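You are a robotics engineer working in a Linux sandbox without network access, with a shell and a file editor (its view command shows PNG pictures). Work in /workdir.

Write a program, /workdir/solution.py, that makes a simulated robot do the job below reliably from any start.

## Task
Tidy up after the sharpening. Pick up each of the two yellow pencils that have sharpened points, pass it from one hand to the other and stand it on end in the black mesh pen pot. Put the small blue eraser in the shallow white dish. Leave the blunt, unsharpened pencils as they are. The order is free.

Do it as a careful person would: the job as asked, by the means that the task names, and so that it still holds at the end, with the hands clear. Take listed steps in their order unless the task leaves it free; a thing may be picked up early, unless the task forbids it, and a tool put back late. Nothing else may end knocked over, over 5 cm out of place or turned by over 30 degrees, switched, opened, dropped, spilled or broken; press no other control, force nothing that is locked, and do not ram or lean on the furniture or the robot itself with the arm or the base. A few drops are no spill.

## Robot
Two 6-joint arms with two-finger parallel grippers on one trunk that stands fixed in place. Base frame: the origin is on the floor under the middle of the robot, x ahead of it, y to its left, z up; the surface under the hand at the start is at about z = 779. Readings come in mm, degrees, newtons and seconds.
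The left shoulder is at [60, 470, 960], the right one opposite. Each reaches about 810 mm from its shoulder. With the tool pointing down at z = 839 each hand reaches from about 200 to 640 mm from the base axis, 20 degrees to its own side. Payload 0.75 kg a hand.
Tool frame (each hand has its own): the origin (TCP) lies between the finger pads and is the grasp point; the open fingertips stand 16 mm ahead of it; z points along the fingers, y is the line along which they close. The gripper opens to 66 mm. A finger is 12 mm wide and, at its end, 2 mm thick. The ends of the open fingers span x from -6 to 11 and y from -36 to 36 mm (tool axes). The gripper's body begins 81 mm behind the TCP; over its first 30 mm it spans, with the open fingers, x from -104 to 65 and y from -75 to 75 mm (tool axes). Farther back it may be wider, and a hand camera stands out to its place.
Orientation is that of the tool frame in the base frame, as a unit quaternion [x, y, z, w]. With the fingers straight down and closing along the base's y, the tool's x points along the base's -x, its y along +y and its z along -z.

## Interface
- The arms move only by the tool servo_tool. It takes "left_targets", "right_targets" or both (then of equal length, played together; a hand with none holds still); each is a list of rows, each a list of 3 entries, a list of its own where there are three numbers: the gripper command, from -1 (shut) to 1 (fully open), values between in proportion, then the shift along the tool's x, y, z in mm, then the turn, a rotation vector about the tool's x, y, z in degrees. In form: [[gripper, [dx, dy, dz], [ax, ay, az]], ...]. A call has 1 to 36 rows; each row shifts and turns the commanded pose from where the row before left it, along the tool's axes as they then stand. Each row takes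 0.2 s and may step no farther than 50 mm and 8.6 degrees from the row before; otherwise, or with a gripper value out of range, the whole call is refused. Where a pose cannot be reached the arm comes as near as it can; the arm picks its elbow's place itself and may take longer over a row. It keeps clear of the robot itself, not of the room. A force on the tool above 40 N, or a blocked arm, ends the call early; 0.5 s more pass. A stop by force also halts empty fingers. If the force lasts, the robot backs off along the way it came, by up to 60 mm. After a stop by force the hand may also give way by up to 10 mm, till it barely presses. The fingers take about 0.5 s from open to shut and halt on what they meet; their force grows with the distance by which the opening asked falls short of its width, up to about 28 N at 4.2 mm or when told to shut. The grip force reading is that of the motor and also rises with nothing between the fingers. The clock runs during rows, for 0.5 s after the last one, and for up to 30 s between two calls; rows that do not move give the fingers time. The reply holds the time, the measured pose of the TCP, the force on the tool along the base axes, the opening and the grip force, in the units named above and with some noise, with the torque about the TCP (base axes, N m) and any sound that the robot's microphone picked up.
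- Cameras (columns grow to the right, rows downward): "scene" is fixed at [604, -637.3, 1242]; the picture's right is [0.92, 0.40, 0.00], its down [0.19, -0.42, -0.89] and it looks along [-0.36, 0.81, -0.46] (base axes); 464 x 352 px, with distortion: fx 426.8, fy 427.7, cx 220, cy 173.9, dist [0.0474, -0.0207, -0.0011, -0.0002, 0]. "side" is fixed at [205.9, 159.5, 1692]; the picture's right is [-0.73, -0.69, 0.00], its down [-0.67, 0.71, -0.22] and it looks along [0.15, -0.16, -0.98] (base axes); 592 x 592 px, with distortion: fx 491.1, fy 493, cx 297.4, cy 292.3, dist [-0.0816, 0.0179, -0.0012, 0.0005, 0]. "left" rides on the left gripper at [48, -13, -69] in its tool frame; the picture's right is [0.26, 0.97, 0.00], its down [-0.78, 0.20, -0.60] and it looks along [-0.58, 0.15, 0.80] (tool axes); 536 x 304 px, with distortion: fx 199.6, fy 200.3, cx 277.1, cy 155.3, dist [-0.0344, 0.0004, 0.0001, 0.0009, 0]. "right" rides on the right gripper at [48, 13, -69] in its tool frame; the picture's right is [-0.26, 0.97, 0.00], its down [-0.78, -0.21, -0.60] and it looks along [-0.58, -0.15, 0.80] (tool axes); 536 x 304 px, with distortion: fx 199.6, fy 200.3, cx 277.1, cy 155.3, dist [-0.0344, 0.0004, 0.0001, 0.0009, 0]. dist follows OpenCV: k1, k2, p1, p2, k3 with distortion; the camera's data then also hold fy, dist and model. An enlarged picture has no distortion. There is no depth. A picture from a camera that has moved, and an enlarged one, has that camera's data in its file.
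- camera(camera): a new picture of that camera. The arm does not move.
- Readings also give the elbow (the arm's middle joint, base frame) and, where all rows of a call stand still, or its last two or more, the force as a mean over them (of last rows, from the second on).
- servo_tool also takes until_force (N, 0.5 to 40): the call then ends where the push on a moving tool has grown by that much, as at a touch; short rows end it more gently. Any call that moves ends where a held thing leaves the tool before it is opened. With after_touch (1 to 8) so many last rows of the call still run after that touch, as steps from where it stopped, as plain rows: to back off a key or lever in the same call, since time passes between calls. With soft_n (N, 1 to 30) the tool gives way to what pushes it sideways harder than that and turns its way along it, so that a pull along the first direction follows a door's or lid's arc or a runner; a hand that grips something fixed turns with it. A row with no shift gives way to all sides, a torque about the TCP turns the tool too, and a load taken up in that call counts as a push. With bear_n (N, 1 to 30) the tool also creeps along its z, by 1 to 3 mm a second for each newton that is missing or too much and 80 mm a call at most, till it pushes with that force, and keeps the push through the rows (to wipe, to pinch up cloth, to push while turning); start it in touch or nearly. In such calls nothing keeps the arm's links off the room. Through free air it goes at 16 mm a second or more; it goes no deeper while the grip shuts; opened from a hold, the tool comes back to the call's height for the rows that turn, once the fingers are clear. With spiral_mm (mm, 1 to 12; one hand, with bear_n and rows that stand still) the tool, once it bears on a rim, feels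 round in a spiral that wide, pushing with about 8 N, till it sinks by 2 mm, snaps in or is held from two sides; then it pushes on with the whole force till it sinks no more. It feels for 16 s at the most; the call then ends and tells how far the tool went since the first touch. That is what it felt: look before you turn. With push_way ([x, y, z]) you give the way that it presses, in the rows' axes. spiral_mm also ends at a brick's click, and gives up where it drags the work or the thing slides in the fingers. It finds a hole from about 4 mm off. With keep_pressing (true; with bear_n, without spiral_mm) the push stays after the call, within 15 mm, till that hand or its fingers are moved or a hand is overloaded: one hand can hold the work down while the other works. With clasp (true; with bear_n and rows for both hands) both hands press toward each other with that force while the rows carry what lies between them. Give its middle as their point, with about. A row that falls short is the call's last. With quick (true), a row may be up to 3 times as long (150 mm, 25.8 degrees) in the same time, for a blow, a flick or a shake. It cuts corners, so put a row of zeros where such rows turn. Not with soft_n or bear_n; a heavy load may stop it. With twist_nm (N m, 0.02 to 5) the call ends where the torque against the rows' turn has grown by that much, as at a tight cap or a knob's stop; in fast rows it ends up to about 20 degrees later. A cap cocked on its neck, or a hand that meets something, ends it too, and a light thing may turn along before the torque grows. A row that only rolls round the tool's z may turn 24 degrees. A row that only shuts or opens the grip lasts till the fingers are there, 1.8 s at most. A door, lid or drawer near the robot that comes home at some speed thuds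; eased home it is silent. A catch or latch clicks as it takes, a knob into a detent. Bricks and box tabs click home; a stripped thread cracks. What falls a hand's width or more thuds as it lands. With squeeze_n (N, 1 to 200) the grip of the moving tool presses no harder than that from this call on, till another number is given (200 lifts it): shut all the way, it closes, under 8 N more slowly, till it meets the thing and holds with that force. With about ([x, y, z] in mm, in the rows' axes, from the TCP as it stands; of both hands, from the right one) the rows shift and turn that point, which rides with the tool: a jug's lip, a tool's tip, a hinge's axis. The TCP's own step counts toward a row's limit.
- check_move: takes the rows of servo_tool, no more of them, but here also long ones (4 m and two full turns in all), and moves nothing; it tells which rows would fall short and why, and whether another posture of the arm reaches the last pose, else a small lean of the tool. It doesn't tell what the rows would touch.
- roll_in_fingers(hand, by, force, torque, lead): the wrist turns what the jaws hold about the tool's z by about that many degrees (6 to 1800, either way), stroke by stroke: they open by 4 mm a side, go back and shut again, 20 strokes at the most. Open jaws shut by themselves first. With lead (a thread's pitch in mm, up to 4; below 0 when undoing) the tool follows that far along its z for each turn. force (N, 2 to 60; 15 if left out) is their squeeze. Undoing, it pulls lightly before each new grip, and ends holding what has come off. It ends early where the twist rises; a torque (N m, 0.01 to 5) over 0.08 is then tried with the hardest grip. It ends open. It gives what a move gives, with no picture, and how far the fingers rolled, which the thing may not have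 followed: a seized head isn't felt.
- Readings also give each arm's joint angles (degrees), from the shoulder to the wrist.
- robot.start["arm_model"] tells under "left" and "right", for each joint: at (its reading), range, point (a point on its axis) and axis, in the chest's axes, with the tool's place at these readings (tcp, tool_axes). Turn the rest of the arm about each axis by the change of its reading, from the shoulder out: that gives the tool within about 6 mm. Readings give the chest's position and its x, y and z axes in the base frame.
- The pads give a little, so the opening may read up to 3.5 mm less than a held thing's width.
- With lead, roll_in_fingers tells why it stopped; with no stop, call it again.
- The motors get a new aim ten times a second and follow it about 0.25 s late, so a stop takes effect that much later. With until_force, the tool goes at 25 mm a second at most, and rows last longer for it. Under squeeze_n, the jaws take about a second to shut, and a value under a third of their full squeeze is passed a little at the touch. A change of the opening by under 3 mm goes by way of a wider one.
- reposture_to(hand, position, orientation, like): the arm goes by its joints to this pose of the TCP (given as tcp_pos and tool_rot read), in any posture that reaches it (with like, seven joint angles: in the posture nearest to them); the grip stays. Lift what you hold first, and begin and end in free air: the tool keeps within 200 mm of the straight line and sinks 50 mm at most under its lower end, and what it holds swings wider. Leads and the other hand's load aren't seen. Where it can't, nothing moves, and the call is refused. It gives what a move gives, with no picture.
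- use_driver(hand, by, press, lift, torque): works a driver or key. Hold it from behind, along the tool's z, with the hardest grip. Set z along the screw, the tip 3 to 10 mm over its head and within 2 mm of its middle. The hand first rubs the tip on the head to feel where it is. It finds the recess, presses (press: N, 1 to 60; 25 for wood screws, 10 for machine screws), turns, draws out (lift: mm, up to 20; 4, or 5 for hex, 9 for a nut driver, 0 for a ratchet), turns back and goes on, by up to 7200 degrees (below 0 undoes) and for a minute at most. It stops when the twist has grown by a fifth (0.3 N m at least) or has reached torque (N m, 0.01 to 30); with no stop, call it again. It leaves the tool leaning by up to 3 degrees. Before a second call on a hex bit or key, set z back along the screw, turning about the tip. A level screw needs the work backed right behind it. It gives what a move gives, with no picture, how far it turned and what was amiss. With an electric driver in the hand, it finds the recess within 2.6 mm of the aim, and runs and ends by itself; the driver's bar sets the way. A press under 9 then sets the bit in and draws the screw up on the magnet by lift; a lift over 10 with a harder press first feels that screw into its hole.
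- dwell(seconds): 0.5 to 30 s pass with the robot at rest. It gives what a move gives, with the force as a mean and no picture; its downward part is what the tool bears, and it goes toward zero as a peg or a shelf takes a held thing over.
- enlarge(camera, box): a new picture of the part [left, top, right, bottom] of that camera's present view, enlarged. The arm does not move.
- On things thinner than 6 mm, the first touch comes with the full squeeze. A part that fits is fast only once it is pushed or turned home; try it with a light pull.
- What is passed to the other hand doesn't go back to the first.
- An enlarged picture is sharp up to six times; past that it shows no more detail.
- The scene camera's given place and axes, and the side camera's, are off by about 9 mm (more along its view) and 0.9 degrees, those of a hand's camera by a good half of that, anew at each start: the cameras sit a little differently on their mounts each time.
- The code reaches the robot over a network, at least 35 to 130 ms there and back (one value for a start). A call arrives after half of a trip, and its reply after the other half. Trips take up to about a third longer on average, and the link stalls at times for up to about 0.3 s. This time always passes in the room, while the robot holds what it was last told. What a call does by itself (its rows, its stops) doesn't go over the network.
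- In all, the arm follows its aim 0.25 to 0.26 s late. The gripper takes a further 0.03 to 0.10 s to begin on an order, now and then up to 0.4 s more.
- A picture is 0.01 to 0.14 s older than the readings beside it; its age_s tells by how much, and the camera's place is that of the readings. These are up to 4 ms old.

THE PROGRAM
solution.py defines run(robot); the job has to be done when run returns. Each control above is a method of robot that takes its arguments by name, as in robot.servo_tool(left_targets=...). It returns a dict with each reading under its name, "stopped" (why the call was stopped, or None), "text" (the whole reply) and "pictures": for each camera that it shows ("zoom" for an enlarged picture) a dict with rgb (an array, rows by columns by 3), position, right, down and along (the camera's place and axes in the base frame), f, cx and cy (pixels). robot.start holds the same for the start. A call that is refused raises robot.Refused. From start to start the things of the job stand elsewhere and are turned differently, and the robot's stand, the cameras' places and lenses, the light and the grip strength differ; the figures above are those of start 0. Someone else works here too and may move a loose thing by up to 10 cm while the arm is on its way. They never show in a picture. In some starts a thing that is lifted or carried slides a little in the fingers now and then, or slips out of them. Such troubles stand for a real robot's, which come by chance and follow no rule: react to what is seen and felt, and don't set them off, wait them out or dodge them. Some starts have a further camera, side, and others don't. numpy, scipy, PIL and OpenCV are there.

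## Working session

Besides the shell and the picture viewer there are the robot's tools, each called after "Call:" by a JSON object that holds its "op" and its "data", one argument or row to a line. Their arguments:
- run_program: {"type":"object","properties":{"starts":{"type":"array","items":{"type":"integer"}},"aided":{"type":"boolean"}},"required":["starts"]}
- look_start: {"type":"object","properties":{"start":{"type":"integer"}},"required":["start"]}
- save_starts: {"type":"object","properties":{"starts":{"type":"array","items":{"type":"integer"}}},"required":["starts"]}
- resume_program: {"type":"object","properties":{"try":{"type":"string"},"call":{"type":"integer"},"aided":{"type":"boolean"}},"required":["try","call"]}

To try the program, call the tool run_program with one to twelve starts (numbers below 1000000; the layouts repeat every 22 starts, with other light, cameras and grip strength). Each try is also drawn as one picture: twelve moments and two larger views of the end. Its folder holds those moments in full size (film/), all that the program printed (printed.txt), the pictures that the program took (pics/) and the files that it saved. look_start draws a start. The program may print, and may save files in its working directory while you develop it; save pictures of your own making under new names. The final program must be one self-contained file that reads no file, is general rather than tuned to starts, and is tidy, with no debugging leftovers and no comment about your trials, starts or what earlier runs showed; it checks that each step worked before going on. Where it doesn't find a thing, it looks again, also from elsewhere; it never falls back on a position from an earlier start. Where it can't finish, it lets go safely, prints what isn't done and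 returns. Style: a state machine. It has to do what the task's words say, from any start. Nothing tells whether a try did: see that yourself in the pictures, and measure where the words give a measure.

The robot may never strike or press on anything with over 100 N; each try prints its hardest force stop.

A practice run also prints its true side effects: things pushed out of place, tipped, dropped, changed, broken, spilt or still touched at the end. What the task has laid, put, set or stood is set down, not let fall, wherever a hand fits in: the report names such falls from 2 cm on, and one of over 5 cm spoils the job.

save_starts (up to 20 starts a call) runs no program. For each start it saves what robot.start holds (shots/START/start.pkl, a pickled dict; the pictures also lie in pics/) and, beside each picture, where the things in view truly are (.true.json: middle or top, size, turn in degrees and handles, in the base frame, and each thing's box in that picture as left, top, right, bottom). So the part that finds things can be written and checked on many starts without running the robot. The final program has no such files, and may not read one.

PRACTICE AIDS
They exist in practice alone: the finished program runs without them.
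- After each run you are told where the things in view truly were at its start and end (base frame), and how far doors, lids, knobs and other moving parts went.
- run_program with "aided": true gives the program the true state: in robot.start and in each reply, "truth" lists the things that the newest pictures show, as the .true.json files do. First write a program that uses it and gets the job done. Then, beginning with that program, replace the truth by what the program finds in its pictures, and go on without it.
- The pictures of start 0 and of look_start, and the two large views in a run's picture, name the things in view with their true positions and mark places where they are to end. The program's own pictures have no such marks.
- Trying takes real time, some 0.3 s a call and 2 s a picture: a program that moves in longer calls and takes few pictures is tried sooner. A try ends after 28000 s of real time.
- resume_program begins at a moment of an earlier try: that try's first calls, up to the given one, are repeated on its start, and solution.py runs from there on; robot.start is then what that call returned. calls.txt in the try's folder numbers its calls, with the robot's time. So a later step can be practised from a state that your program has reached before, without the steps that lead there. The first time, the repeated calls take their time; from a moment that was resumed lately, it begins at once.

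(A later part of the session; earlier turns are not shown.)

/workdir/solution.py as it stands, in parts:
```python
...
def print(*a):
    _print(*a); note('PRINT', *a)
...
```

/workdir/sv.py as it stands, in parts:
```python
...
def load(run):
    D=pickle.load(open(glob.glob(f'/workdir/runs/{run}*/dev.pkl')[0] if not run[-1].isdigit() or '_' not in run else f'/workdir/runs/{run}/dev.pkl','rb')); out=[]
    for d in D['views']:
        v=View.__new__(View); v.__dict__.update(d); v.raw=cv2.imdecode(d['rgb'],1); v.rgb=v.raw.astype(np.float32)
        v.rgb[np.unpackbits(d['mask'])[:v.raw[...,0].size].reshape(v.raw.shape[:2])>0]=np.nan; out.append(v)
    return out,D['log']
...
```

```bash
cd /workdir && cat base.py && cat hooks.txt && cat build.py && cat sv.py && cat head.txt
```

```text
import numpy as np
from scipy.spatial.transform import Rotation

UP = np.array([0.0, 0.0, 1.0])
FINGERS_DOWN = np.diag([-1.0, 1.0, -1.0])
FULL_GAP = 66.0
TIP = 16.0


class Trouble(Exception):
    """A step did not work out."""


def unit(v):
    return np.asarray(v, float) / np.linalg.norm(v)


def turn(rotvec_deg):
    return Rotation.from_rotvec(np.radians(rotvec_deg)).as_matrix()


def turn_of(matrix):
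    return np.degrees(Rotation.from_matrix(matrix).as_rotvec())


def heading(v):
    return float(np.degrees(np.arctan2(v[1], v[0])))


def level(deg):
    return np.array([np.cos(np.radians(deg)), np.sin(np.radians(deg)), 0.0])


def wrap(deg, period=360.0):
    return (deg + period / 2) % period - period / 2


def attitude(yaw, tilt=0.0, roll=0.0):
    """Tool axes with the fingers swung from straight down by tilt towards the heading yaw."""
    return turn([0, 0, yaw]) @ turn([0, -tilt, 0]) @ FINGERS_DOWN @ turn([0, 0, roll])


class Chain:
    """Kinematics of one arm (waist, shoulder, elbow, spherical wrist), from the robot's own model."""

    USED = [0, 1, 3, 4, 5, 6]

    def __init__(self, start, side):
        model = start["arm_model"][side]
        home = np.array(model["at"], float)[self.USED]
        points = np.array(model["point"], float)[self.USED] + start["chest position"]
        axes = np.array(model["axis"], float)[self.USED]
        tool = np.array(model["tool_axes"], float)
        self.limits = np.array(model["range"], float)[self.USED]
        self.shoulder = points[1]
        upper, fore = points[2] - points[1], points[4] - points[2]
        self.upper, self.fore = np.linalg.norm(upper), np.linalg.norm(fore)
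        self.hand = np.linalg.norm(model["tcp"] + np.array(start["chest position"]) - points[4])
        yaw = heading(upper + fore)
        across = np.cross(UP, level(yaw))
        self.sign = np.sign([axes[0, 2], axes[1] @ across, axes[2] @ across, axes[3] @ fore, axes[4] @ across, axes[5] @ tool[2]])
        dips = [np.degrees(np.arctan2(-v[2], v @ level(yaw))) for v in (upper, fore)]
        self.zero = np.array([yaw, dips[0], dips[1] - dips[0], 0, 0, 0]) - np.r_[(self.sign * home)[:3], 0, 0, 0]
        self.mount = attitude(0, 90)

    def pose(self, q):
        yaw, dip, bend, *wrist = self.zero + self.sign * q
        upper, fore = (turn([0, 0, yaw]) @ turn([0, d, 0]) for d in (dip, dip + bend))
        rot = fore @ Rotation.from_euler("XYX", wrist, degrees=True).as_matrix() @ self.mount
        return self.shoulder + self.upper * upper[:, 0] + self.fore * fore[:, 0] + self.hand * rot[:, 2], rot

    def solve(self, pos, rot, margin=8.0):
        """Joint angles for a tool pose, elbow up and forearm unflipped, or None."""
        wrist = pos - self.hand * rot[:, 2] - self.shoulder
        far = np.linalg.norm(wrist)
        if not 120 < far < self.upper + self.fore - margin:
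            return None
        at_shoulder, at_wrist = (np.degrees(np.arccos((a * a + far * far - b * b) / (2 * a * far)))
                                 for a, b in ((self.upper, self.fore), (self.fore, self.upper)))
        yaw, dip, bend = heading(wrist), -np.degrees(np.arcsin(wrist[2] / far)) - at_shoulder, at_shoulder + at_wrist
        rest = (turn([0, 0, yaw]) @ turn([0, dip + bend, 0])).T @ rot @ self.mount.T
        twist = 0.0 if abs(rest[1, 0]) < 0.008 else wrap(np.degrees(np.arctan2(rest[1, 0], -rest[2, 0])), 180)
        rest = turn([-twist, 0, 0]) @ rest
        pitch, roll = np.degrees([np.arctan2(-rest[2, 0], rest[0, 0]), np.arctan2(-rest[1, 2], rest[1, 1])])
        q = (np.array([yaw, dip, bend, twist, pitch, roll]) - self.zero) * self.sign
        return q if np.all(q > self.limits[:, 0] + 3) and np.all(q < self.limits[:, 1] - 3) else None


class Arm:
    """One arm. It leads each joint by the lag that the joint's friction has shown."""

    LAG = np.array([[-0.15, -1.4, -0.6, -0.2, -0.3, -0.3], [0.15, 0.6, 0.4, 0.2, 0.3, 0.3]])

    def __init__(self, robot, side):
        self.robot, self.side = robot, side
        self.chain = Chain(robot.start, side)
        self.read(robot.start)
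        self.lag, self.free = self.LAG.copy(), True
        self.grip = 1.0
        self.resync()

    def read(self, reply):
        self.pos = np.array(reply[self.side + "_tcp_pos"], float)
        self.rot = Rotation.from_quat(reply[self.side + "_tool_rot"]).as_matrix()
        self.q = np.array(reply[self.side + "_joint angles"], float)[Chain.USED]
        finer = self.chain.solve(self.pos, self.rot, 0.0)
        if finer is not None and np.abs(finer - self.q).max() < 3:
            self.q = finer
        self.gap = float(reply[self.side + "_finger_gap"])
        self.force = np.array(reply[self.side + "_wrist_force"], float)
        self.last = reply

    def resync(self):
        self.aim, self.lead = self.q.copy(), np.zeros(6)

    def facing(self, pos, tilt=0.0, roll=0.0):
        """Tool axes with the fingers in the arm's own upright plane through pos."""
        return attitude(heading(pos - self.chain.shoulder), tilt, roll)

    def aligned(self, point, way, own_point, own_way):
        """The pose in the arm's own plane that puts a held line, given in the tool's axes, on a line in the room."""
        skew = np.arctan(own_way[1] / own_way[0])
        radius, pos = own_way[0] / np.cos(skew), point
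        for _ in range(4):
            want = turn([0, 0, -heading(pos - self.chain.shoulder)]) @ way
            spin = np.arcsin(np.clip(want[1] / radius, -1, 1))
            tilt = wrap(180 + np.degrees(np.arctan2(radius * np.cos(spin), own_way[2]) - np.arctan2(want[0], want[2])))
            pos = point - self.facing(pos, tilt, np.degrees(spin - skew)) @ own_point
        return pos, self.facing(pos, tilt, np.degrees(spin - skew))

    def reaches(self, pos, rot, margin=8.0):
        return self.chain.solve(np.asarray(pos, float), rot, margin) is not None

    def move(self, pos, rot=None, speed=170.0, straight=False, within=None):
        """Go to a pose, easing in and out; with within, correct until the tool is that near."""
        pos = np.asarray(pos, float)
        here, now = self.chain.pose(self.aim)
        rot = now if rot is None else rot
        goal = self.chain.solve(pos, rot, 3.0)
        if goal is None:
            raise Trouble(f"the {self.side} hand cannot reach {np.round(pos)}")
        swing = turn_of(now.T @ rot)
        length = max(np.linalg.norm(pos - here), 4.5 * np.abs(goal - self.aim).max())
        count = int(np.ceil(max(7.5 * length / speed, np.sqrt(length / 3), 1)))
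        path = []
        for share in (1 - np.cos(np.pi * np.arange(1, count) / count)) / 2:
            q = self.chain.solve(here + (pos - here) * share, now @ turn(swing * share), 1.0) if straight else None
            path.append(self.aim + (goal - self.aim) * share if q is None else q)
        self.follow(path + [goal])
        for _ in range(3 if within else 0):
            if np.linalg.norm(self.pos - pos) < within:
                break
            self.follow([goal])

    def follow(self, path, relax=False):
        rows, before = [], self.q.copy()
        pos, rot = self.chain.pose(self.aim + self.lead)
        last = self.q if len(path) == 1 else self.aim
        for q in path:
            self.lead = self.lag.mean(0) if relax else np.clip(self.lead + 12 * (q - last), self.lag[0], self.lag[1])
            self.aim = last = q.copy()
            to_pos, to_rot = self.chain.pose(q + self.lead)
            swing = turn_of(rot.T @ to_rot)
            parts = int(max(np.linalg.norm(to_pos - pos) // 48, np.linalg.norm(swing) // 8.3)) + 1
            for k in range(parts):
                shift = (rot @ turn(swing * k / parts)).T @ (to_pos - pos) / parts
                rows.append([self.grip, shift.tolist(), (swing / parts).tolist()])
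            pos, rot = to_pos, to_rot
        self.send(rows + self.rest(2))
        if self.free:
            seen = self.aim + self.lead - self.q
            for j in (0, 1, 2, 4):
                for k, way in enumerate((-1, 1)):
                    moved = way * (self.q[j] - before[j]) > 0.15
                    if self.lead[j] == self.lag[k, j] and (moved or way * (seen[j] - self.lag[k, j]) > 0):
                        shown = np.clip(seen[j], *sorted(self.LAG[k, j] * np.array([0.0, 2.5])))
                        self.lag[k, j] += 0.7 * (shown - self.lag[k, j])

    def touch_down(self, depth, step=3.0):
        """Sink in short steps until the hand stays behind, then take the weight off. Tells whether it touched."""
        pos, rot = self.chain.pose(self.aim)
        behind, self.free = [self.pos[2] - pos[2]], False
        try:
            for sunk in np.arange(step, depth + step, step):
                self.move(pos - sunk * UP, rot)
                behind.append(self.pos[2] - pos[2] + sunk)
                if behind[-1] - min(behind[-4:]) > 3.8:
                    self.follow([self.q], relax=True)
                    return True
            return False
        finally:
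            self.free = True

    def rest(self, count):
        return [[self.grip, [0, 0, 0], [0, 0, 0]]] * count

    def send(self, rows, **options):
        for first in range(0, len(rows), 36):
            reply = self.robot.servo_tool(**{self.side + "_targets": rows[first:first + 36]}, **options)
            self.read(reply)
            if reply["stopped"]:
                self.resync()
                raise Trouble(f"the {self.side} arm was stopped: {reply['stopped']}")

    def open_to(self, gap):
        self.grip = float(np.clip(2 * gap / FULL_GAP - 1, -1, 1))
        self.send(self.rest(2))


import pickle, time, traceback
np.set_printoptions(precision=2, suppress=True, linewidth=220)
_dev = dict(views=[], calls=0, log=[], t=0.0, file=None, truth=None)
_print = print
def print(*a):
    _print(*a); note('PRINT', *a)
def note(*a):
    _dev['file'] = _dev['file'] or open('notes.txt', 'w')
    a = [np.round(x, 2) if isinstance(x, (float, np.floating)) else x for x in a]
    _print(f"[c{_dev['calls']} v{len(_dev['views']) - 1} {_dev['t']:.0f}s]", ' '.join(str(x) for x in a).replace('\n', '').replace('np.float64', '').replace('array', ''), file=_dev['file'], flush=True)
def keep(view):
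    d = dict(view.__dict__); d['rgb'] = _dev['raw']; d['mask'] = np.packbits(np.isnan(view.rgb[..., 0])); d['marks'] = []; d['truth'] = _dev['truth']
    _dev['views'].append(d)
def mark(view, *points):
    _dev['views'][-1]['marks'] += [p for q in points for p in view.project(np.reshape(q, (-1, 3)))]
class _Proxy:
    def __init__(s, robot): s._r, s.start, s.Refused = robot, robot.start, robot.Refused
    def __getattr__(s, name):
        def call(**kw):
            r = getattr(s._r, name)(**kw); _dev['calls'] += 1; _dev['t'] = r.get('time', _dev['t'])
            if r.get('pictures'):
                p = list(r['pictures'].values())[0]; _dev['raw'] = np.uint8(p['rgb']); _dev['truth'] = r.get('truth')
                if kw.get('camera') in ('scene', 'side'): keep(View(p))
            _dev['log'].append((name, kw, {k: v for k, v in r.items() if k not in ('pictures', 'text')}))
            if r.get('stopped') or 'sound' in r and r['sound']: note('EVENT', r.get('stopped'), r.get('sound'))
            return r
        return call
_run = run
def run(robot):
    try: _run(_Proxy(robot))
    except Exception: note('CRASH', traceback.format_exc()); raise
    finally:
        for d in _dev['views']: d['rgb'] = cv2.imencode('.png', d['rgb'])[1]
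        pickle.dump(dict(views=_dev['views'], log=_dev['log']), open('dev.pkl', 'wb'))
"""python build.py [final]: joins base, vision and task into solution.py"""
import re,sys
final=len(sys.argv)>1 and sys.argv[1]=='final'
body=[]
for f in('base','vision','task'):
    L=[l for l in open(f'/workdir/{f}.py').read().split('\n') if not re.match(r'(import|from) ',l)]
    if final: L=[l for l in L if not l.endswith('#dev')]
    body.append('\n'.join(L).strip('\n'))
head=open('/workdir/head.txt').read()
text=head+'\n'+'\n\n\n'.join(body)+'\n'
if not final: text+=open('/workdir/hooks.txt').read()
open('/workdir/solution.py','w').write(text)
compile(text,'solution.py','exec'); print(len(text.split('\n')),'lines')
"""python sv.py RUN "[views]" cols scale: montage of the kept views"""
import sys; from dev import *; from vision import View
def load(run):
    D=pickle.load(open(glob.glob(f'/workdir/runs/{run}*/dev.pkl')[0] if not run[-1].isdigit() or '_' not in run else f'/workdir/runs/{run}/dev.pkl','rb')); out=[]
    for d in D['views']:
        v=View.__new__(View); v.__dict__.update(d); v.raw=cv2.imdecode(d['rgb'],1); v.rgb=v.raw.astype(np.float32)
        v.rgb[np.unpackbits(d['mask'])[:v.raw[...,0].size].reshape(v.raw.shape[:2])>0]=np.nan; out.append(v)
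    return out,D['log']
if __name__=='__main__':
    V,_=load(sys.argv[1]); ims=[]
    for k in eval(sys.argv[2]):
        if k>=len(V): continue
        v=V[k]; im=bgr(v.raw)
        for p in v.marks: cv2.circle(im,tuple(np.round(np.clip(p,-999,1999)).astype(int).tolist()),3,(255,0,255),1)
        f=min(536/im.shape[1],304/im.shape[0]); im=cv2.resize(im,None,fx=f,fy=f,interpolation=cv2.INTER_AREA) if f<.99 else im[:250,110:450]
        im=np.ascontiguousarray(im); cv2.putText(im,str(k),(3,16),0,0.6,(0,200,0),2); ims.append(im)
    cv2.imwrite('/workdir/v/a.png',mont(ims,int(sys.argv[3]) if len(sys.argv)>3 else 4,float(sys.argv[4]) if len(sys.argv)>4 else 1)); print(len(V))
"""Stand the two sharpened pencils in the pen pot, passing each from hand to hand, and put the blue eraser in the dish."""
from collections import namedtuple
from enum import Enum, auto

import cv2
import numpy as np
from scipy import ndimage
from scipy.spatial.transform import Rotation
```

```bash
cd /workdir && cat vision.py && cat dev.py && ls runs/008_start1 runs/008_start1/film && sed -n 100,112p runs/008_start1/calls.txt | cut -c1-250
```

```text
import cv2
import numpy as np
from scipy import ndimage
from collections import namedtuple
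from base import *

# Sizes of the things, in mm.
PENCIL_LENGTH, PENCIL_WIDTH, PAINT_LENGTH = 190.0, 7.5, 149.0
ERASER_SIZE = np.array([30.0, 17.0, 9.0])
DISH_SIZE, DISH_RIM, DISH_FLOOR = np.array([100.0, 75.0]), 20.0, 4.0
POT_RADIUS, POT_RIM, POT_FLOOR = 40.0, 98.0, 4.0


class View:
    """A picture with the camera's place, axes and lens."""

    def __init__(self, picture):
        self.rgb = np.asarray(picture["rgb"], np.float32)
        self.rot = Rotation.from_matrix(np.array([picture[k] for k in ("right", "down", "along")], float).T).as_matrix()
        self.pos = np.array(picture["position"], float)
        self.focal = np.array([picture["f"], picture.get("fy", picture["f"])], float)
        self.centre = np.array([picture["cx"], picture["cy"]], float)
        self.dist = np.array(picture.get("dist", np.zeros(5)), float)
        self.size = np.array(self.rgb.shape[1::-1])

    def project(self, points):
        local = (np.asarray(points, float) - self.pos) @ self.rot
        flat = np.clip(local[..., :2] / np.maximum(local[..., 2:], 1e-3), -2.0, 2.0)
        x, y = flat[..., 0], flat[..., 1]
        k1, k2, p1, p2, _ = self.dist
        r2 = np.minimum(x * x + y * y, 3.0)
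        gain = 1 + k1 * r2 + k2 * r2 * r2
        bent = [x * gain + 2 * p1 * x * y + p2 * (r2 + 2 * x * x), y * gain + p1 * (r2 + 2 * y * y) + 2 * p2 * x * y]
        return np.stack(bent, -1) * self.focal + self.centre

    def sees(self, points, border=0):
        pixel = self.project(points)
        return np.all((pixel >= border) & (pixel <= self.size - 1 - border), -1)

    def colours(self, points):
        return lookup(self.rgb, self.project(points))

    def on_level(self, point, z):
        """Where the line of sight through a point meets the level z."""
        way = point - self.pos
        return self.pos + way * (z - self.pos[2]) / way[2]


class Plan:
    """A view redrawn from above, on the level of a middle point. What the view does not show is NaN."""

    def __init__(self, view, middle, half, step):
        self.view, self.step, self.z = view, step, middle[2]
        x, y = (np.arange(-h, h + step / 2, step) for h in np.broadcast_to(half, 2))
        self.grid = np.stack(np.meshgrid(x, y, [0.0]), -1)[:, :, 0] + middle
        self.rgb = view.colours(self.grid)

    def at(self, image, xy):
        return lookup(image, (xy - self.grid[0, 0, :2]) / self.step)

    def peaks(self, scores, apart, least):
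        """Rows and columns of the local maxima of a map, best first."""
        tops = np.argwhere((scores == ndimage.maximum_filter(scores, int(apart / self.step) * 2 + 1)) & (scores > least))
        return [tuple(top) for top in sorted(tops, key=lambda top: -scores[tuple(top)])]


def lookup(image, pixels):
    """The image's values at any array of pixel positions; NaN outside."""
    flat = pixels.reshape(-1, 2).astype(np.float32)
    padded = np.resize(flat, (len(flat) // 1024 + 1, 1024, 2))
    values = cv2.remap(np.float32(image), padded, None, cv2.INTER_LINEAR, borderValue=(np.nan,) * 3)
    return values.reshape((-1,) + image.shape[2:])[:len(flat)].reshape(pixels.shape[:-1] + image.shape[2:])


def best_of(score, middle, span, steps, rounds=4):
    """The parameters with the highest score, by ever finer grids round the best so far."""
    middle, span, steps = np.array(middle, float), np.array(span, float), np.broadcast_to(steps, len(span))
    for _ in range(rounds):
        axes = [np.linspace(-s, s, n) if s else [0.0] for s, n in zip(span, steps)]
        trials = middle + np.stack(np.meshgrid(*axes), -1).reshape(-1, len(span))
        scores = np.concatenate([score(part) for part in np.array_split(trials, len(trials) // 4000 + 1)])
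        middle, span, steps = trials[scores.argmax()], span * 2 / (steps - 1), np.full(len(span), 5)
    return middle, float(scores.max())


def lightness(rgb):
    return np.log(rgb.mean(-1) + 20.0).astype(np.float32)


def yellowness(rgb):
    red, green, blue = np.moveaxis(rgb, -1, 0)
    return (np.minimum(red, 1.3 * green) - blue) / np.maximum(np.maximum(red, green), 45.0)


def blueness(rgb):
    red, green, blue = np.moveaxis(rgb, -1, 0)
    return np.minimum(blue - red, 2.5 * (green - red)) / np.maximum(np.maximum(blue, green), 40.0) * (blue > 0.9 * green)


def redness(rgb):
    return np.log((rgb[..., 0] + 15.0) / (rgb[..., 1] + 15.0))


def creaminess(rgb):
    return np.log(rgb + 15.0) @ np.float32([-1, 2, -1])


Sighting = namedtuple("Sighting", "score pos yaw")


def rounded_outline(size, radius, count=36):
    """Points round a rectangle with rounded corners, and their outward normals, as complex numbers."""
    ways = np.exp(2j * np.pi * (np.arange(count * 20) + 0.5) / (count * 20))
    core = np.asarray(size) / 2 - radius
    points = np.sign(ways.real) * core[0] + 1j * np.sign(ways.imag) * core[1] + radius * ways
    run = np.r_[0, np.cumsum(np.abs(np.diff(np.r_[points, points[0]])))]
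    stations = np.arange(count) * run[-1] / count
    return np.interp(stations, run[:-1], points), np.exp(1j * np.angle(np.interp(stations, run[:-1], ways)))


POT_OUTLINE = rounded_outline([2 * POT_RADIUS - 2] * 2, POT_RADIUS - 1)
DISH_OUTLINE = rounded_outline(DISH_SIZE, 11.0, 28)


def outline_score(plan, outline, rate):
    """A scoring function for rows of (x, y, scale, yaw); rate judges the samples at offsets across the outline."""
    points, normals = outline

    def score(rows):
        spin = np.exp(1j * np.radians(rows[:, 3:4]))
        line = rows[:, 0:1] + 1j * rows[:, 1:2] + rows[:, 2:3] * spin * points

        def across(image, offset):
            spots = line + offset * spin * normals
            return plan.at(image, np.stack([spots.real, spots.imag], -1))
        return np.nan_to_num(rate(across)).mean(-1)
    return score


def scan_outline(plan, score, yaws, least):
    """Places all over a plan where an outline scores well."""
    places = plan.grid[::3, ::3, :2]
    maps = np.array([score(np.c_[places.reshape(-1, 2), np.tile([1.0, yaw], (places.size // 2, 1))]) for yaw in yaws])
    maps = maps.reshape((-1,) + places.shape[:2])
    return [Sighting(maps.max(0)[top], plan.grid[::3, ::3][top], yaws[maps.argmax(0)[top]])
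            for top in plan.peaks(maps.max(0), 14, least)[:4]]


def fit_outline(plan, score, guess, slack, swing):
    """Refine a place; the outline's apparent size tells its distance."""
    (x, y, scale, yaw), value = best_of(score, [*guess.pos[:2], 1, guess.yaw], [slack, slack, 0.14, swing], [9, 9, 11, 5])
    return Sighting(value, plan.view.pos + (np.array([x, y, plan.z]) - plan.view.pos) / scale, yaw)


def find_pots(view, middle, half):
    """The pot's floor is a dark disc with a dark wire ring above it. The places are those of the floor's middle."""
    plan = Plan(view, middle, np.add(half, 55), 2.0)
    light = lightness(plan.rgb)
    score = outline_score(plan, POT_OUTLINE, lambda at: np.clip(2 * (at(light, 8) - np.fmax(at(light, -8), at(light, -22))), -1, 1))
    return [seen._replace(score=seen.score * min(1.0, 0.3 + 2.5 * fit_rim(view, seen.pos).score))
            for seen in scan_outline(plan, score, [0.0], 0.5)]


def fit_rim(view, floor):
    above = floor + (POT_RIM - POT_FLOOR) * UP
    plan = Plan(view, above, 100, 1.0)
    light = lightness(plan.rgb)
    score = outline_score(plan, POT_OUTLINE, lambda at: np.clip(np.minimum(at(light, 5), at(light, -5)) - at(light, 0), -0.2, 0.6))
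    (x, y, _, _), _ = best_of(score, [*above[:2], 1, 0], [30, 30, 0.12, 0], [25, 25, 7, 3], 1)
    return fit_outline(plan, score, Sighting(0, [x, y], 0), 4, 0)


def fit_floor(view, floor):
    plan = Plan(view, floor, 70, 1.0)
    light = lightness(plan.rgb)
    score = outline_score(plan, POT_OUTLINE, lambda at: np.clip(at(light, 3) - at(light, -3), -0.8, 0.8))
    return fit_outline(plan, score, Sighting(0, floor, 0), 10, 0)


def coloured_blocks(plan):
    """How strongly each place belongs to a small block that is redder or greener than what is round it."""
    red = np.nan_to_num(redness(plan.rgb)) * (np.nan_to_num(plan.rgb).max(-1) > 60)
    ground = ndimage.median_filter(red[::3, ::3], int(25 / plan.step) * 2 + 1)
    odd = np.abs(red - cv2.resize(ground, red.shape[::-1]))
    return ndimage.grey_opening(odd, int(round(9 / plan.step)))


def find_dishes(view, middle, half):
    """The dish is pale, its wall a little darker than the table, and it holds coloured blocks. The places are on the rim's level."""
    plan = Plan(view, middle, np.add(half, 70), 2.0)
    light, blocks = lightness(plan.rgb), cv2.blur(np.clip(coloured_blocks(plan) * 8 - 1, 0, 1), (7, 7))
    dim = np.clip(np.nanpercentile(light, 90) - 1.0 - light, 0, 1)
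    score = outline_score(plan, DISH_OUTLINE, lambda at: np.clip(3 * (at(light, 9) - at(light, -4)), -0.6, 0.6)
                          + 2 * at(blocks, -24) - at(blocks, 9) - 1.5 * at(dim, -12) - 1.5 * at(dim, -28))
    return scan_outline(plan, score, np.arange(0.0, 180.0, 15.0), 0.3)


def fit_dish(view, guess, slack, swing):
    """The rim is lighter than the wall inside it and whiter than the table outside."""
    plan = Plan(view, guess.pos, 95, 0.75)
    light, cream = lightness(plan.rgb), cv2.GaussianBlur(creaminess(plan.rgb), (3, 3), 0)
    score = outline_score(plan, DISH_OUTLINE, lambda at: 1.5 * np.clip(at(light, -0.5) - at(light, -4), -0.25, 0.25)
                          + 9 * np.clip(at(cream, 2.5) - at(cream, -1.2), -0.07, 0.07))
    (x, y, _, yaw), _ = best_of(score, [*guess.pos[:2], 1, guess.yaw], [slack, slack, 0.1, swing], [15, 15, 7, 9], 1)
    return fit_outline(plan, score, Sighting(0, [x, y], yaw), 4, 5)


def free_places(view, dish):
    """For the eraser along and across the dish: its room, its place in the dish's axes and its turn."""
    plan = Plan(view, dish.pos - (DISH_RIM - DISH_FLOOR - ERASER_SIZE[2] + 2) * UP, 75, 1.0)
    local = (plan.grid - dish.pos) @ turn([0, 0, dish.yaw])
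    inside = np.all(np.abs(local[..., :2]) < DISH_SIZE / 2 - 5, -1)
    red = redness(plan.rgb)
    free = inside & (np.abs(red - np.nanmedian(red[inside])) < 0.17)
    free = ndimage.binary_opening(free, iterations=2)
    room = ndimage.distance_transform_edt(free) - ndimage.distance_transform_edt(~free)
    places = []
    for swing in (0.0, 90.0):
        score = outline_score(plan, rounded_outline(ERASER_SIZE[:2] + [0, 6], 4.0), lambda at: -np.exp(-at(room, 0) / 3) - np.exp(-at(room, -8) / 3))
        (x, y, _, _), value = best_of(score, [*dish.pos[:2], 1, dish.yaw + swing], [36, 36, 0, 0], 25, 2)
        places.append((-3 * np.log(-value), (np.array([x, y, dish.pos[2]]) - dish.pos) @ turn([0, 0, dish.yaw]), swing))
    return places


def find_erasers(view, middle, half):
    """Blue patches of about the eraser's size."""
    step = float(np.clip(np.linalg.norm(middle - view.pos) / 300, 0.5, 1.5))
    plan = Plan(view, middle, np.add(half, 25), step)
    blue = cv2.GaussianBlur(np.nan_to_num(blueness(plan.rgb)), (0, 0), 1.0 / step)
    found = []
    for top in plan.peaks(cv2.GaussianBlur(blue, (0, 0), 5 / step), 25, 0.06)[:8]:
        patches, _ = ndimage.label(blue > 0.4 * blue[top])
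        inside = patches == patches[top]
        area = inside.sum() * step ** 2 / ERASER_SIZE[:2].prod()
        if patches[top] and 0.3 < area < 3.0:
            (x, y), sides, yaw = cv2.minAreaRect(plan.grid[inside][:, :2].astype(np.float32))
            if max(sides) < 2.2 * ERASER_SIZE[0]:
                found.append(Sighting(float(blue[top]) / 0.4, np.array([x, y, plan.z]), yaw + 90 * (sides[1] > sides[0])))
    return found


def find_pencils(view, middle, half):
    """Thin yellow lines of a pencil's length."""
    plan = Plan(view, middle, np.add(half, 100), 2.0)
    yellow = np.nan_to_num(yellowness(plan.rgb))
    ridge = np.clip(yellow - ndimage.grey_opening(yellow, 9) - 0.05, 0, 0.25) / 0.25 * (yellow > 0.45)
    x, y = np.meshgrid(*[np.arange(-40, 41) * plan.step] * 2)
    yaws, maps = np.arange(0.0, 180.0, 3.0), []
    for yaw in yaws:
        along, across = (np.abs(x * way[0] + y * way[1]) for way in (level(yaw), level(yaw + 90)))
        line, flanks = (along < PAINT_LENGTH / 2) & (across < 3.5), (along < PAINT_LENGTH / 2) & (np.abs(across - 16) < 6)
        maps.append(cv2.filter2D(ridge, -1, np.float32(line / line.sum() - flanks / flanks.sum())))
    scores, found = np.max(maps, 0), []
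    for top in plan.peaks(scores, 12, 0.25):
        seen = Sighting(float(scores[top]), plan.grid[top], yaws[np.argmax([one[top] for one in maps])])
        if all(line_distance(seen.pos, other.pos, level(other.yaw), 120) > 15 for other in found):
            found.append(seen)
    return found


def line_distance(point, middle, way, half):
    return np.linalg.norm(point - middle - np.clip((point - middle) @ way, -half, half) * way)


Trace = namedtuple("Trace", "strength ends beyond")


def trace_pencil(view, middle, way, slack, swing):
    """Find the paint of a pencil near a line, on the plane through that line which faces the camera."""
    across = unit(np.cross(way, middle - view.pos))
    s, t = np.arange(-170.0, 170.0), np.arange(-slack - 60, slack + 60.0, 0.75)
    rgb = view.colours(middle + s[:, None, None] * way + t[:, None] * across)
    yellow, red = (ndimage.uniform_filter(np.nan_to_num(f(rgb)), (3, 5)) for f in (yellowness, redness))
    ridge, red = (f - np.maximum(np.roll(f, 11, 1), np.roll(f, -11, 1)) for f in (yellow, red))
    weight = np.clip((PAINT_LENGTH / 2 + 50 - np.abs(s)) / 50, 0, 1)

    def along(image, rows):
        columns = (rows[:, :1] + rows[:, 1:] * s - t[0]) / 0.75
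        return np.nan_to_num(lookup(image, np.stack([columns, np.broadcast_to(s - s[0], columns.shape)], -1)))

    line, _ = best_of(lambda rows: along(np.clip(ridge, 0, None) * yellow, rows) @ weight, [0, 0],
                      [slack, np.tan(np.radians(swing))], [int(slack) + 3, int(1.5 * swing) + 3])
    yellow, ridge, red = (along(f, line[None])[0] for f in (yellow, ridge, red))
    paint = np.percentile(yellow[ridge > 0.5 * ridge.max()], 60) if ridge.max() > 0.1 else 2.0
    runs, count = ndimage.label(ndimage.binary_closing((yellow > paint - 0.19) & (ridge > 0.05), np.ones(9)))
    if count == 0 or paint < 0.5:
        return None
    first, last = np.flatnonzero(runs == 1 + np.argmax(np.bincount(runs, weight)[1:]))[[0, -1]]
    ends = np.array([middle + s[k] * way + (line[0] + line[1] * s[k]) * across for k in (first, last)])
    beyond = [np.sort(np.r_[part, np.zeros(6)])[-6] for part in (red[max(first - 24, 0):max(first - 5, 0)], red[last + 6:last + 25])]
    return Trace(float(np.median(ridge[first:last + 1])), ends, beyond)


def cross_sights(sights):
    """Where the ends of a line truly are. Each of the two sights is an eye and two points in line with the ends."""
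    planes = [(eye, np.cross(a - eye, b - eye)) for eye, a, b in sights]
    return np.array([[eye + (end - eye) * ((other - eye) @ normal) / ((end - eye) @ normal) for end in ends]
                     for (eye, *ends), (other, normal) in zip(sights, planes[::-1])])


def anchored(points, eye, floor, rim):
    """Points as seen from the middle of the pot's rim, with the view rolled until the pot stands upright in it."""
    normal, ahead = np.cross(floor - eye, rim - eye), level(heading(rim - eye))
    roll = turn(ahead * np.degrees(np.arctan(normal[2] / (normal @ np.cross(ahead, UP)))))
    return (np.asarray(points) - rim) @ roll.T


def finger_corners(gap, back):
    """The outline of both fingers' ends in the tool's axes, from back mm behind the tips."""
    share = back / 18
    corners = np.array([[6.0 + 3.5 * share, 9.5 * share, -back], [6.0, 0, 0], [-3.9, 0, 0], [-3.9 - 6.6 * share, 1.8 * share, -back]])
    corners += [0, gap / 2, TIP]
    return np.array([corners * [1, -1, 1], corners])


def hide_fingers(view, pos, rot, gap):
    mask = np.zeros(view.rgb.shape[:2], np.uint8)
    for finger in view.project(pos + finger_corners(gap, 50.0) @ rot.T):
        cv2.fillConvexPoly(mask, cv2.convexHull(np.int32(np.round(finger))), 1)
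    view.rgb[ndimage.binary_dilation(mask, iterations=3)] = np.nan


def fit_fingertips(view, brightest):
    """How far a hand camera sits from its stated place, in its own axes, from the open fingers' outline."""
    edges = np.array([[np.linspace(a, b, 10)[1:-1] for a, b in zip(side[:-1], side[1:])] for side in finger_corners(FULL_GAP, 18.0)])
    pixels = view.project(edges)
    normals = (pixels[:, :, -1] - pixels[:, :, 0])[..., ::-1] * [1, -1]
    normals *= np.sign(np.sum(normals[:, 1] * (pixels[::-1, 1, 0] - pixels[:, 1, 0]), -1))[:, None, None]
    out = 1.5 * (normals / np.linalg.norm(normals, axis=-1, keepdims=True))[:, :, None]
    grey = cv2.GaussianBlur(np.minimum(brightest, 150), (0, 0), 0.8)

    def contrast(shifts):
        pixels = view.project(edges - (shifts @ view.rot.T)[:, None, None, None])
        return np.nan_to_num(lookup(grey, pixels + out) - lookup(grey, pixels - out)).mean(-1)
    shift, _ = best_of(lambda shifts: contrast(shifts).mean((1, 2)), [0, 0, 0], [13, 13, 24], [21, 21, 21])
    return shift, contrast(shift[None]).min()
"""development helpers (not used by the final program)"""
import pickle, json, glob, itertools, numpy as np, cv2
from scipy.spatial.transform import Rotation as Ro
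from scipy.optimize import least_squares
def Kd(p):
    K=np.array([[p['f'],0,p['cx']],[0,p.get('fy',p['f']),p['cy']],[0,0,1.]])
    return K,np.array(p.get('dist',[0]*5),float)
def camR(p):
    R=np.array([p['right'],p['down'],p['along']],float).T
    u,_,v=np.linalg.svd(R); return u@v
def proj(p,X,R=None,t=None):
    R=camR(p) if R is None else R; t=np.array(p['position']) if t is None else t
    Xc=(np.atleast_2d(X)-t)@R
    K,d=Kd(p); x=Xc[:,0]/Xc[:,2]; y=Xc[:,1]/Xc[:,2]; r2=x*x+y*y
    s=1+d[0]*r2+d[1]*r2*r2
    xd=x*s+2*d[2]*x*y+d[3]*(r2+2*x*x); yd=y*s+d[2]*(r2+2*y*y)+2*d[3]*x*y
    return np.c_[K[0,0]*xd+K[0,2],K[1,1]*yd+K[1,2]]
def corners(t):
    c=np.array(t['centre']);s=np.array(t['size'])/2
    R=Ro.from_euler('z',t['yaw'],degrees=True).as_matrix()
    return np.array([c+R@(s*np.array(k)) for k in itertools.product((-1,1),repeat=3)])
def mont(ims,cols,scale=1):
    h=max(i.shape[0] for i in ims); w=max(i.shape[1] for i in ims)
    rows=(len(ims)+cols-1)//cols
    M=np.zeros((rows*h,cols*w,3),np.uint8)
    for k,i in enumerate(ims):
        if i.ndim==2: i=np.dstack([i]*3)
        M[(k//cols)*h:(k//cols)*h+i.shape[0],(k%cols)*w:(k%cols)*w+i.shape[1]]=i
    if scale!=1: M=cv2.resize(M,None,fx=scale,fy=scale,interpolation=cv2.INTER_AREA if scale<1 else cv2.INTER_CUBIC)
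    return M
def start(s): return pickle.load(open(f'/workdir/shots/{s}/start.pkl','rb'))
def things(s,cam): return json.load(open(f'/workdir/shots/{s}/pics/000_{cam}.true.json'))['things']
class Kin:
    def __init__(s,start,h):
        m=start['arm_model'][h]; idx=[0,1,3,4,5,6]; s.idx=idx
        s.at=np.array(m['at'])[idx]; s.pt=np.array(m['point'])[idx]+[0,0,960]; s.ax=np.array(m['axis'])[idx]; s.ax/=np.linalg.norm(s.ax,axis=1)[:,None]
        s.tcp=np.array(m['tcp'])+[0,0,960]; u,_,v=np.linalg.svd(np.array(m['tool_axes']).T); s.R=u@v
    def fk(s,q,jac=False):
        R=np.eye(3); t=np.zeros(3); A=[];P=[]
        for a,p,d in zip(s.ax,s.pt,np.radians(q-s.at)):
            A.append(R@a);P.append(R@p+t)
            Q=Ro.from_rotvec(a*d).as_matrix(); t=R@(p-Q@p)+t; R=R@Q
        p=R@s.tcp+t
        if not jac: return p,R@s.R
        A=np.array(A);P=np.array(P)
        return p,R@s.R,np.r_[np.cross(A,p-P).T,A.T]*np.pi/180
    def ik(s,p,R,q):
        q=np.array(q,float)
        for _ in range(30):
            p0,R0,J=s.fk(q,True); e=np.r_[p-p0,Ro.from_matrix(R@R0.T).as_rotvec()]
            d=np.linalg.solve(J,e); q+=d*min(1,15/np.abs(d).max())
            if np.abs(d).max()<1e-4: break
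        return q
def fit_cam(p,th,prior=True):
    H,W=p['rgb'].shape[:2]
    use=[t for t in th if 'box' in t and t['name'] in('small block eraser','sticky note','sharpened pencil','square work board','eraser dish','steel ruler','pen pot') and 'centre' in t]
    C=[]
    for t in use:
        c=corners(t)
        if t['name']=='pen pot':
            a=np.linspace(0,6.283,40); c=np.r_[[np.array(t['centre'])+[40*np.cos(x),40*np.sin(x),z] for x in a for z in(-49,49)]]
        if t['name']=='sharpened pencil':
            d=np.array([np.cos(np.radians(t['yaw'])),np.sin(np.radians(t['yaw'])),0]); n=np.array([-d[1],d[0],0]); m=np.array(t['centre'])-[0,0,.5]
            c=np.array([m+94*d,m+75*d+4*n,m+75*d-4*n]+[m-95*d+3.5*(np.cos(x)*n+[0,0,np.sin(x)]) for x in np.arange(8)*.785])
        C.append(c)
    R0=camR(p); t0=np.array(p['position'])
    def res(x):
        R=Ro.from_rotvec(np.radians(x[3:])).as_matrix()@R0; t=t0+x[:3]; out=[]
        for th_,c in zip(use,C):
            uv=proj(p,c,R,t); b=np.array(th_['box'],float); e=np.r_[uv.min(0),uv.max(0)]-b+0.5
            ok=np.r_[b[:2]>1,b[2]<W-2,b[3]<H-2]
            if not ok.all(): ok=ok*0.3
            if th_['name']=='eraser dish': ok=ok*0.3
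            out.append(e*ok)
        return np.r_[np.concatenate(out),x[:3]/30,x[3:]/10]
    x=np.zeros(6)
    for fs in(5,2,0.7): x=least_squares(res,x,loss='cauchy',f_scale=fs).x
    r=res(x)[:-6]
    return x,np.sum((np.abs(r)<1.2)&(r!=0))
def tagged(run):
    log=pickle.load(open(f'/workdir/runs/{run}/log.pkl','rb')); out=[]; tag=None; last=log[0][2]
    for n,kw,r in log:
        if n=='note': tag=kw
        if n=='servo_tool': last=r
        if n in('camera','enlarge'): out.append((tag,list(r['pictures'].values())[0],last))
    return log[0][2],out
def bgr(a): return np.clip(a,0,255).astype(np.uint8)[...,::-1].copy()
def draw(im,v,P,col,r=1):
    for p in v.project(np.asarray(P).reshape(-1,3)):
        if np.all(np.abs(p)<3000): cv2.circle(im,tuple(np.round(p).astype(int).tolist()),r,col,-1)
def outl(o,f):
    z=o[0]*np.exp(1j*np.radians(f.yaw)); return f.pos+np.c_[z.real,z.imag,0*z.real]
runs/008_start1:
calls.txt
dev.pkl
film
film.png
notes.txt
pics
printed.txt
solution.py

runs/008_start1/film:
00_0s.png
01_13s.png
02_34s.png
03_54s.png
04_81s.png
05_105s.png
06_126s.png
07_162s.png
08_196s.png
09_239s.png
10_280s.png
11_346s.png
100 154.7 s camera
101 156.5 s servo_tool
102 156.6 s camera
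103 157.6 s servo_tool
104 158.9 s servo_tool
105 160.2 s servo_tool
106 162.4 s servo_tool
107 165.8 s servo_tool
108 170.5 s servo_tool
109 177.5 s servo_tool
110 177.5 s camera
111 177.6 s camera
112 185.3 s servo_tool
```

View /workdir/runs/008_start1/film.png

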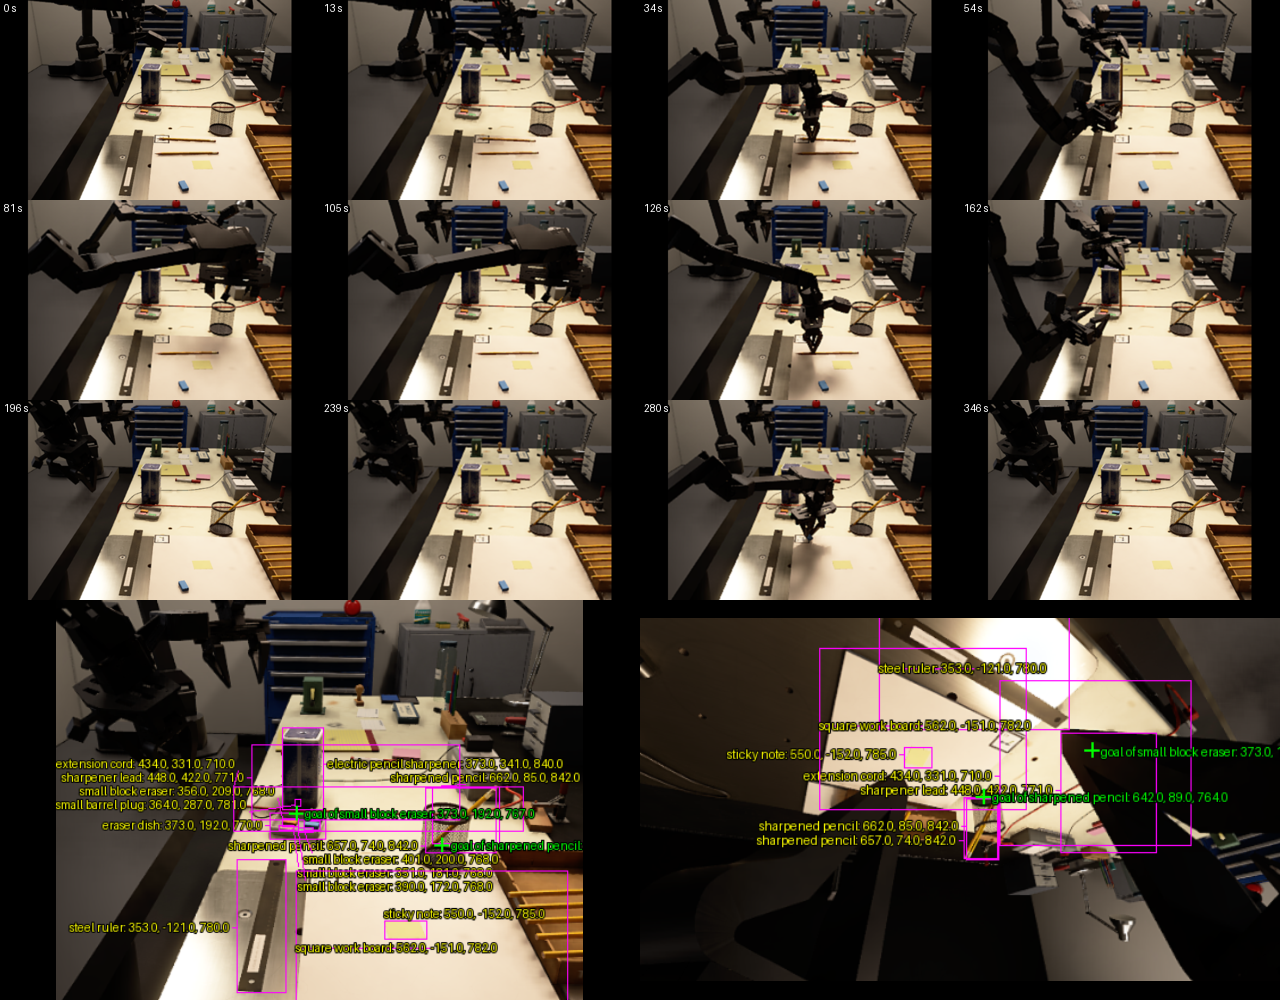

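```bash
cd /workdir && cat runs/008_start1/printed.txt; python -c "
from sv import *
V,log=load('008_start1')
for i,(n,kw,r) in enumerate(log):
    if n=='servo_tool' and (38<=i<=68 or 98<=i<=110):
        h='left' if 'left_targets' in kw else 'right'
        print(i+1,h,len(kw[h+'_targets']),round(kw[h+'_targets'][-1][0],2),r['time'],r['left_finger_gap'],r['left_finger_force'],r['right_finger_gap'],r['right_finger_force'],r['left_tcp_pos'],r['left_wrist_force'],r.get('sound'))
print(log[106][2]); print(log[107][2])
"
```

```text
STAND_PENCIL: the pencil is not in the left hand
PICK_PENCIL: no sharpened pencil was found
39 left 6 1.0 57.9 65.9 0.0 5.6 32.2 [428.0, -57.1, 1031.0] [-9.9, 13.4, -1.6] None
41 right 2 -1.0 58.9 65.9 0.0 5.6 33.2 [428.2, -57.2, 1031.2] [-10.0, 13.0, -1.3] None
42 left 2 -1.0 60.5 4.2 32.7 5.6 32.7 [428.2, -57.3, 1031.3] [-9.6, 11.9, 0.0] None
43 right 2 1.0 61.8 4.2 33.9 66.0 0.0 [428.1, -57.6, 1031.4] [-7.5, 10.3, 0.5] None
44 right 8 1.0 64.0 4.1 33.2 66.0 0.0 [428.3, -58.1, 1031.5] [-7.2, 9.4, 0.5] None
45 left 14 -1.0 67.3 4.1 33.1 66.0 0.0 [667.2, 71.7, 1039.9] [-24.5, 15.3, -5.6] None
46 right 31 1.0 74.1 4.1 32.8 66.0 0.0 [667.9, 72.2, 1039.9] [-13.9, 8.0, -3.0] None
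48 right 18 1.0 78.9 4.1 32.8 66.0 0.1 [668.3, 72.3, 1039.5] [-10.9, 5.8, -1.1] None
50 left 5 -1.0 80.8 3.9 32.7 66.0 0.1 [670.2, 82.6, 1025.8] [-24.6, 15.0, -5.8] None
51 left 7 -1.0 82.8 3.9 32.9 66.0 0.0 [670.8, 83.1, 971.6] [3.2, -1.6, 5.5] None
52 left 6 -1.0 84.5 3.9 33.2 66.0 0.0 [670.2, 83.8, 933.0] [3.7, -3.8, 6.2] None
54 left 3 -1.0 85.8 3.9 33.3 66.0 0.0 [669.4, 84.0, 929.3] [5.3, -3.5, 5.6] None
55 left 3 -1.0 87.0 3.9 32.6 66.0 0.0 [669.3, 84.0, 927.8] [4.1, -1.7, 5.0] None
56 left 3 -1.0 88.1 3.9 32.7 66.0 0.1 [669.9, 82.4, 927.9] [-7.6, 3.6, 3.9] None
57 left 3 -1.0 89.3 3.9 32.6 66.0 0.0 [669.7, 83.5, 921.5] [-6.5, 5.3, 2.8] None
58 left 3 -1.0 90.4 3.9 32.7 66.0 0.1 [670.3, 83.0, 921.2] [-16.7, 11.6, 2.1] None
59 left 3 -1.0 91.6 3.9 33.3 66.0 0.0 [669.5, 83.3, 917.2] [0.3, 0.0, 3.7] None
60 left 3 -1.0 92.7 3.9 33.3 66.0 0.2 [669.6, 83.0, 916.9] [-0.6, 0.3, 5.2] None
61 left 3 -1.0 93.9 3.9 33.4 66.0 0.0 [670.1, 83.0, 916.8] [0.2, 2.0, 7.4] None
62 left 3 -1.0 95.0 3.9 32.5 66.0 0.0 [670.2, 83.1, 916.8] [-3.3, 0.6, -0.5] None
64 left 2 0.09 96.2 35.9 0.1 66.0 0.0 [669.8, 83.2, 916.1] [-10.2, 3.8, -1.2] None
65 left 8 0.09 98.4 35.9 0.0 66.0 0.0 [627.4, 112.0, 933.4] [18.7, -13.5, -4.1] None
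66 left 8 0.09 100.6 35.9 0.0 66.0 0.1 [627.7, 112.2, 1030.9] [-0.6, 0.1, -9.3] None
67 left 19 0.09 104.9 35.9 0.1 66.0 0.1 [268.0, 242.7, 1054.3] [7.5, -7.1, 2.6] None
68 right 7 1.0 106.9 35.9 0.0 66.0 0.1 [267.7, 242.9, 1053.9] [7.8, -6.7, 3.2] None
99 left 3 1.0 154.7 65.7 0.1 7.0 33.1 [410.1, -36.5, 1050.3] [-8.8, 10.4, -1.3] None
101 left 6 1.0 156.5 65.7 0.1 7.0 32.8 [427.7, -59.0, 1038.7] [-10.1, 13.0, 0.6] None
103 right 2 -1.0 157.6 65.7 0.0 7.0 32.6 [427.9, -59.1, 1039.0] [-7.5, 11.1, 0.1] None
104 left 2 -1.0 158.9 3.4 33.1 7.0 33.0 [427.9, -59.4, 1039.3] [-7.3, 10.8, 0.6] None
105 right 2 1.0 160.2 2.7 33.2 65.9 0.0 [428.0, -59.5, 1039.5] [-6.7, 9.4, -0.7] None
106 right 8 1.0 162.4 2.7 33.0 65.9 0.0 [428.3, -59.6, 1039.7] [-6.9, 9.0, -0.2] None
107 left 14 -1.0 165.8 2.4 33.2 65.9 0.1 [660.4, 73.0, 1039.7] [-22.8, 15.3, -5.8] None
108 left 21 1.0 170.5 65.8 0.0 65.9 0.1 [270.1, 240.3, 1051.8] [9.3, -7.7, 3.5] None
109 right 32 1.0 177.5 65.8 0.0 65.9 0.1 [269.1, 241.1, 1051.0] [6.1, -5.3, 1.2] None
{'stopped': None, 'time': 165.8, 'left_tcp_pos': [660.4, 73.0, 1039.7], 'left_tool_rot': [0.244, 0.829, -0.148, 0.48], 'left_wrist_force': [-22.8, 15.3, -5.8], 'left_mean force': [-23.31, 15.49, -4.85], 'left_ft_torque': [-0.25, -0.25, -0.01], 'left_finger_gap': 2.4, 'left_finger_force': 33.2, 'left_joint angles': [33.4, 42.4, 0.0, 48.2, 0.2, 29.1, 0.4], 'left_elbow': [266.5, 334.4, 1138.8], 'right_tcp_pos': [364.9, -122.3, 925.4], 'right_tool_rot': [-0.268, 0.591, 0.31, 0.695], 'right_wrist_force': [5.5, 4.8, -10.6], 'right_mean force': [5.32, 4.21, -11.12], 'right_ft_torque': [-0.26, 0.25, 0.08], 'right_finger_gap': 65.9, 'right_finger_force': 0.1, 'right_joint angles': [49.0, 30.7, 0.0, 137.6, 0.6, -87.4, -0.6], 'right_elbow': [193.7, -315.9, 1188.8], "left joints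 allow a turn about the tool's z of": [170.0, -170.0], 'chest position': [-0.1, 0.0, 960.0], 'chest axes': [[1.0, 0.0, 0.0], [0.0, 1.0, 0.0], [0.0, 0.0, 1.0]]}
{'stopped': None, 'time': 170.5, 'left_tcp_pos': [270.1, 240.3, 1051.8], 'left_tool_rot': [0.395, 0.892, -0.089, 0.201], 'left_wrist_force': [9.3, -7.7, 3.5], 'left_mean force': [9.25, -7.88, 3.27], 'left_ft_torque': [-0.29, -0.2, -0.03], 'left_finger_gap': 65.8, 'left_finger_force': 0.0, 'left_joint angles': [47.4, -25.1, 0.0, 119.8, 0.1, 59.9, -0.4], 'left_elbow': [9.8, 524.6, 1260.7], 'right_tcp_pos': [364.3, -122.3, 926.0], 'right_tool_rot': [-0.268, 0.59, 0.31, 0.695], 'right_wrist_force': [3.7, 2.7, -9.9], 'right_mean force': [4.16, 3.39, -9.82], 'right_ft_torque': [-0.2, 0.16, 0.09], 'right_finger_gap': 65.9, 'right_finger_force': 0.1, 'right_joint angles': [49.0, 30.6, 0.0, 137.7, 0.6, -87.4, -0.6], 'right_elbow': [193.7, -315.9, 1188.8], "left joints allow a turn about the tool's z of": [170.0, -170.0], 'chest position': [-0.1, 0.0, 960.0], 'chest axes': [[1.0, 0.0, 0.0], [0.0, 1.0, 0.0], [0.0, 0.0, 1.0]], 'heard': 'thud'}
```

```bash
cd /workdir && python sv.py 008_start1 "[13,14,15,16,17,18,19,20,21,22,30,32]" 4 1
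```

```text
64
```

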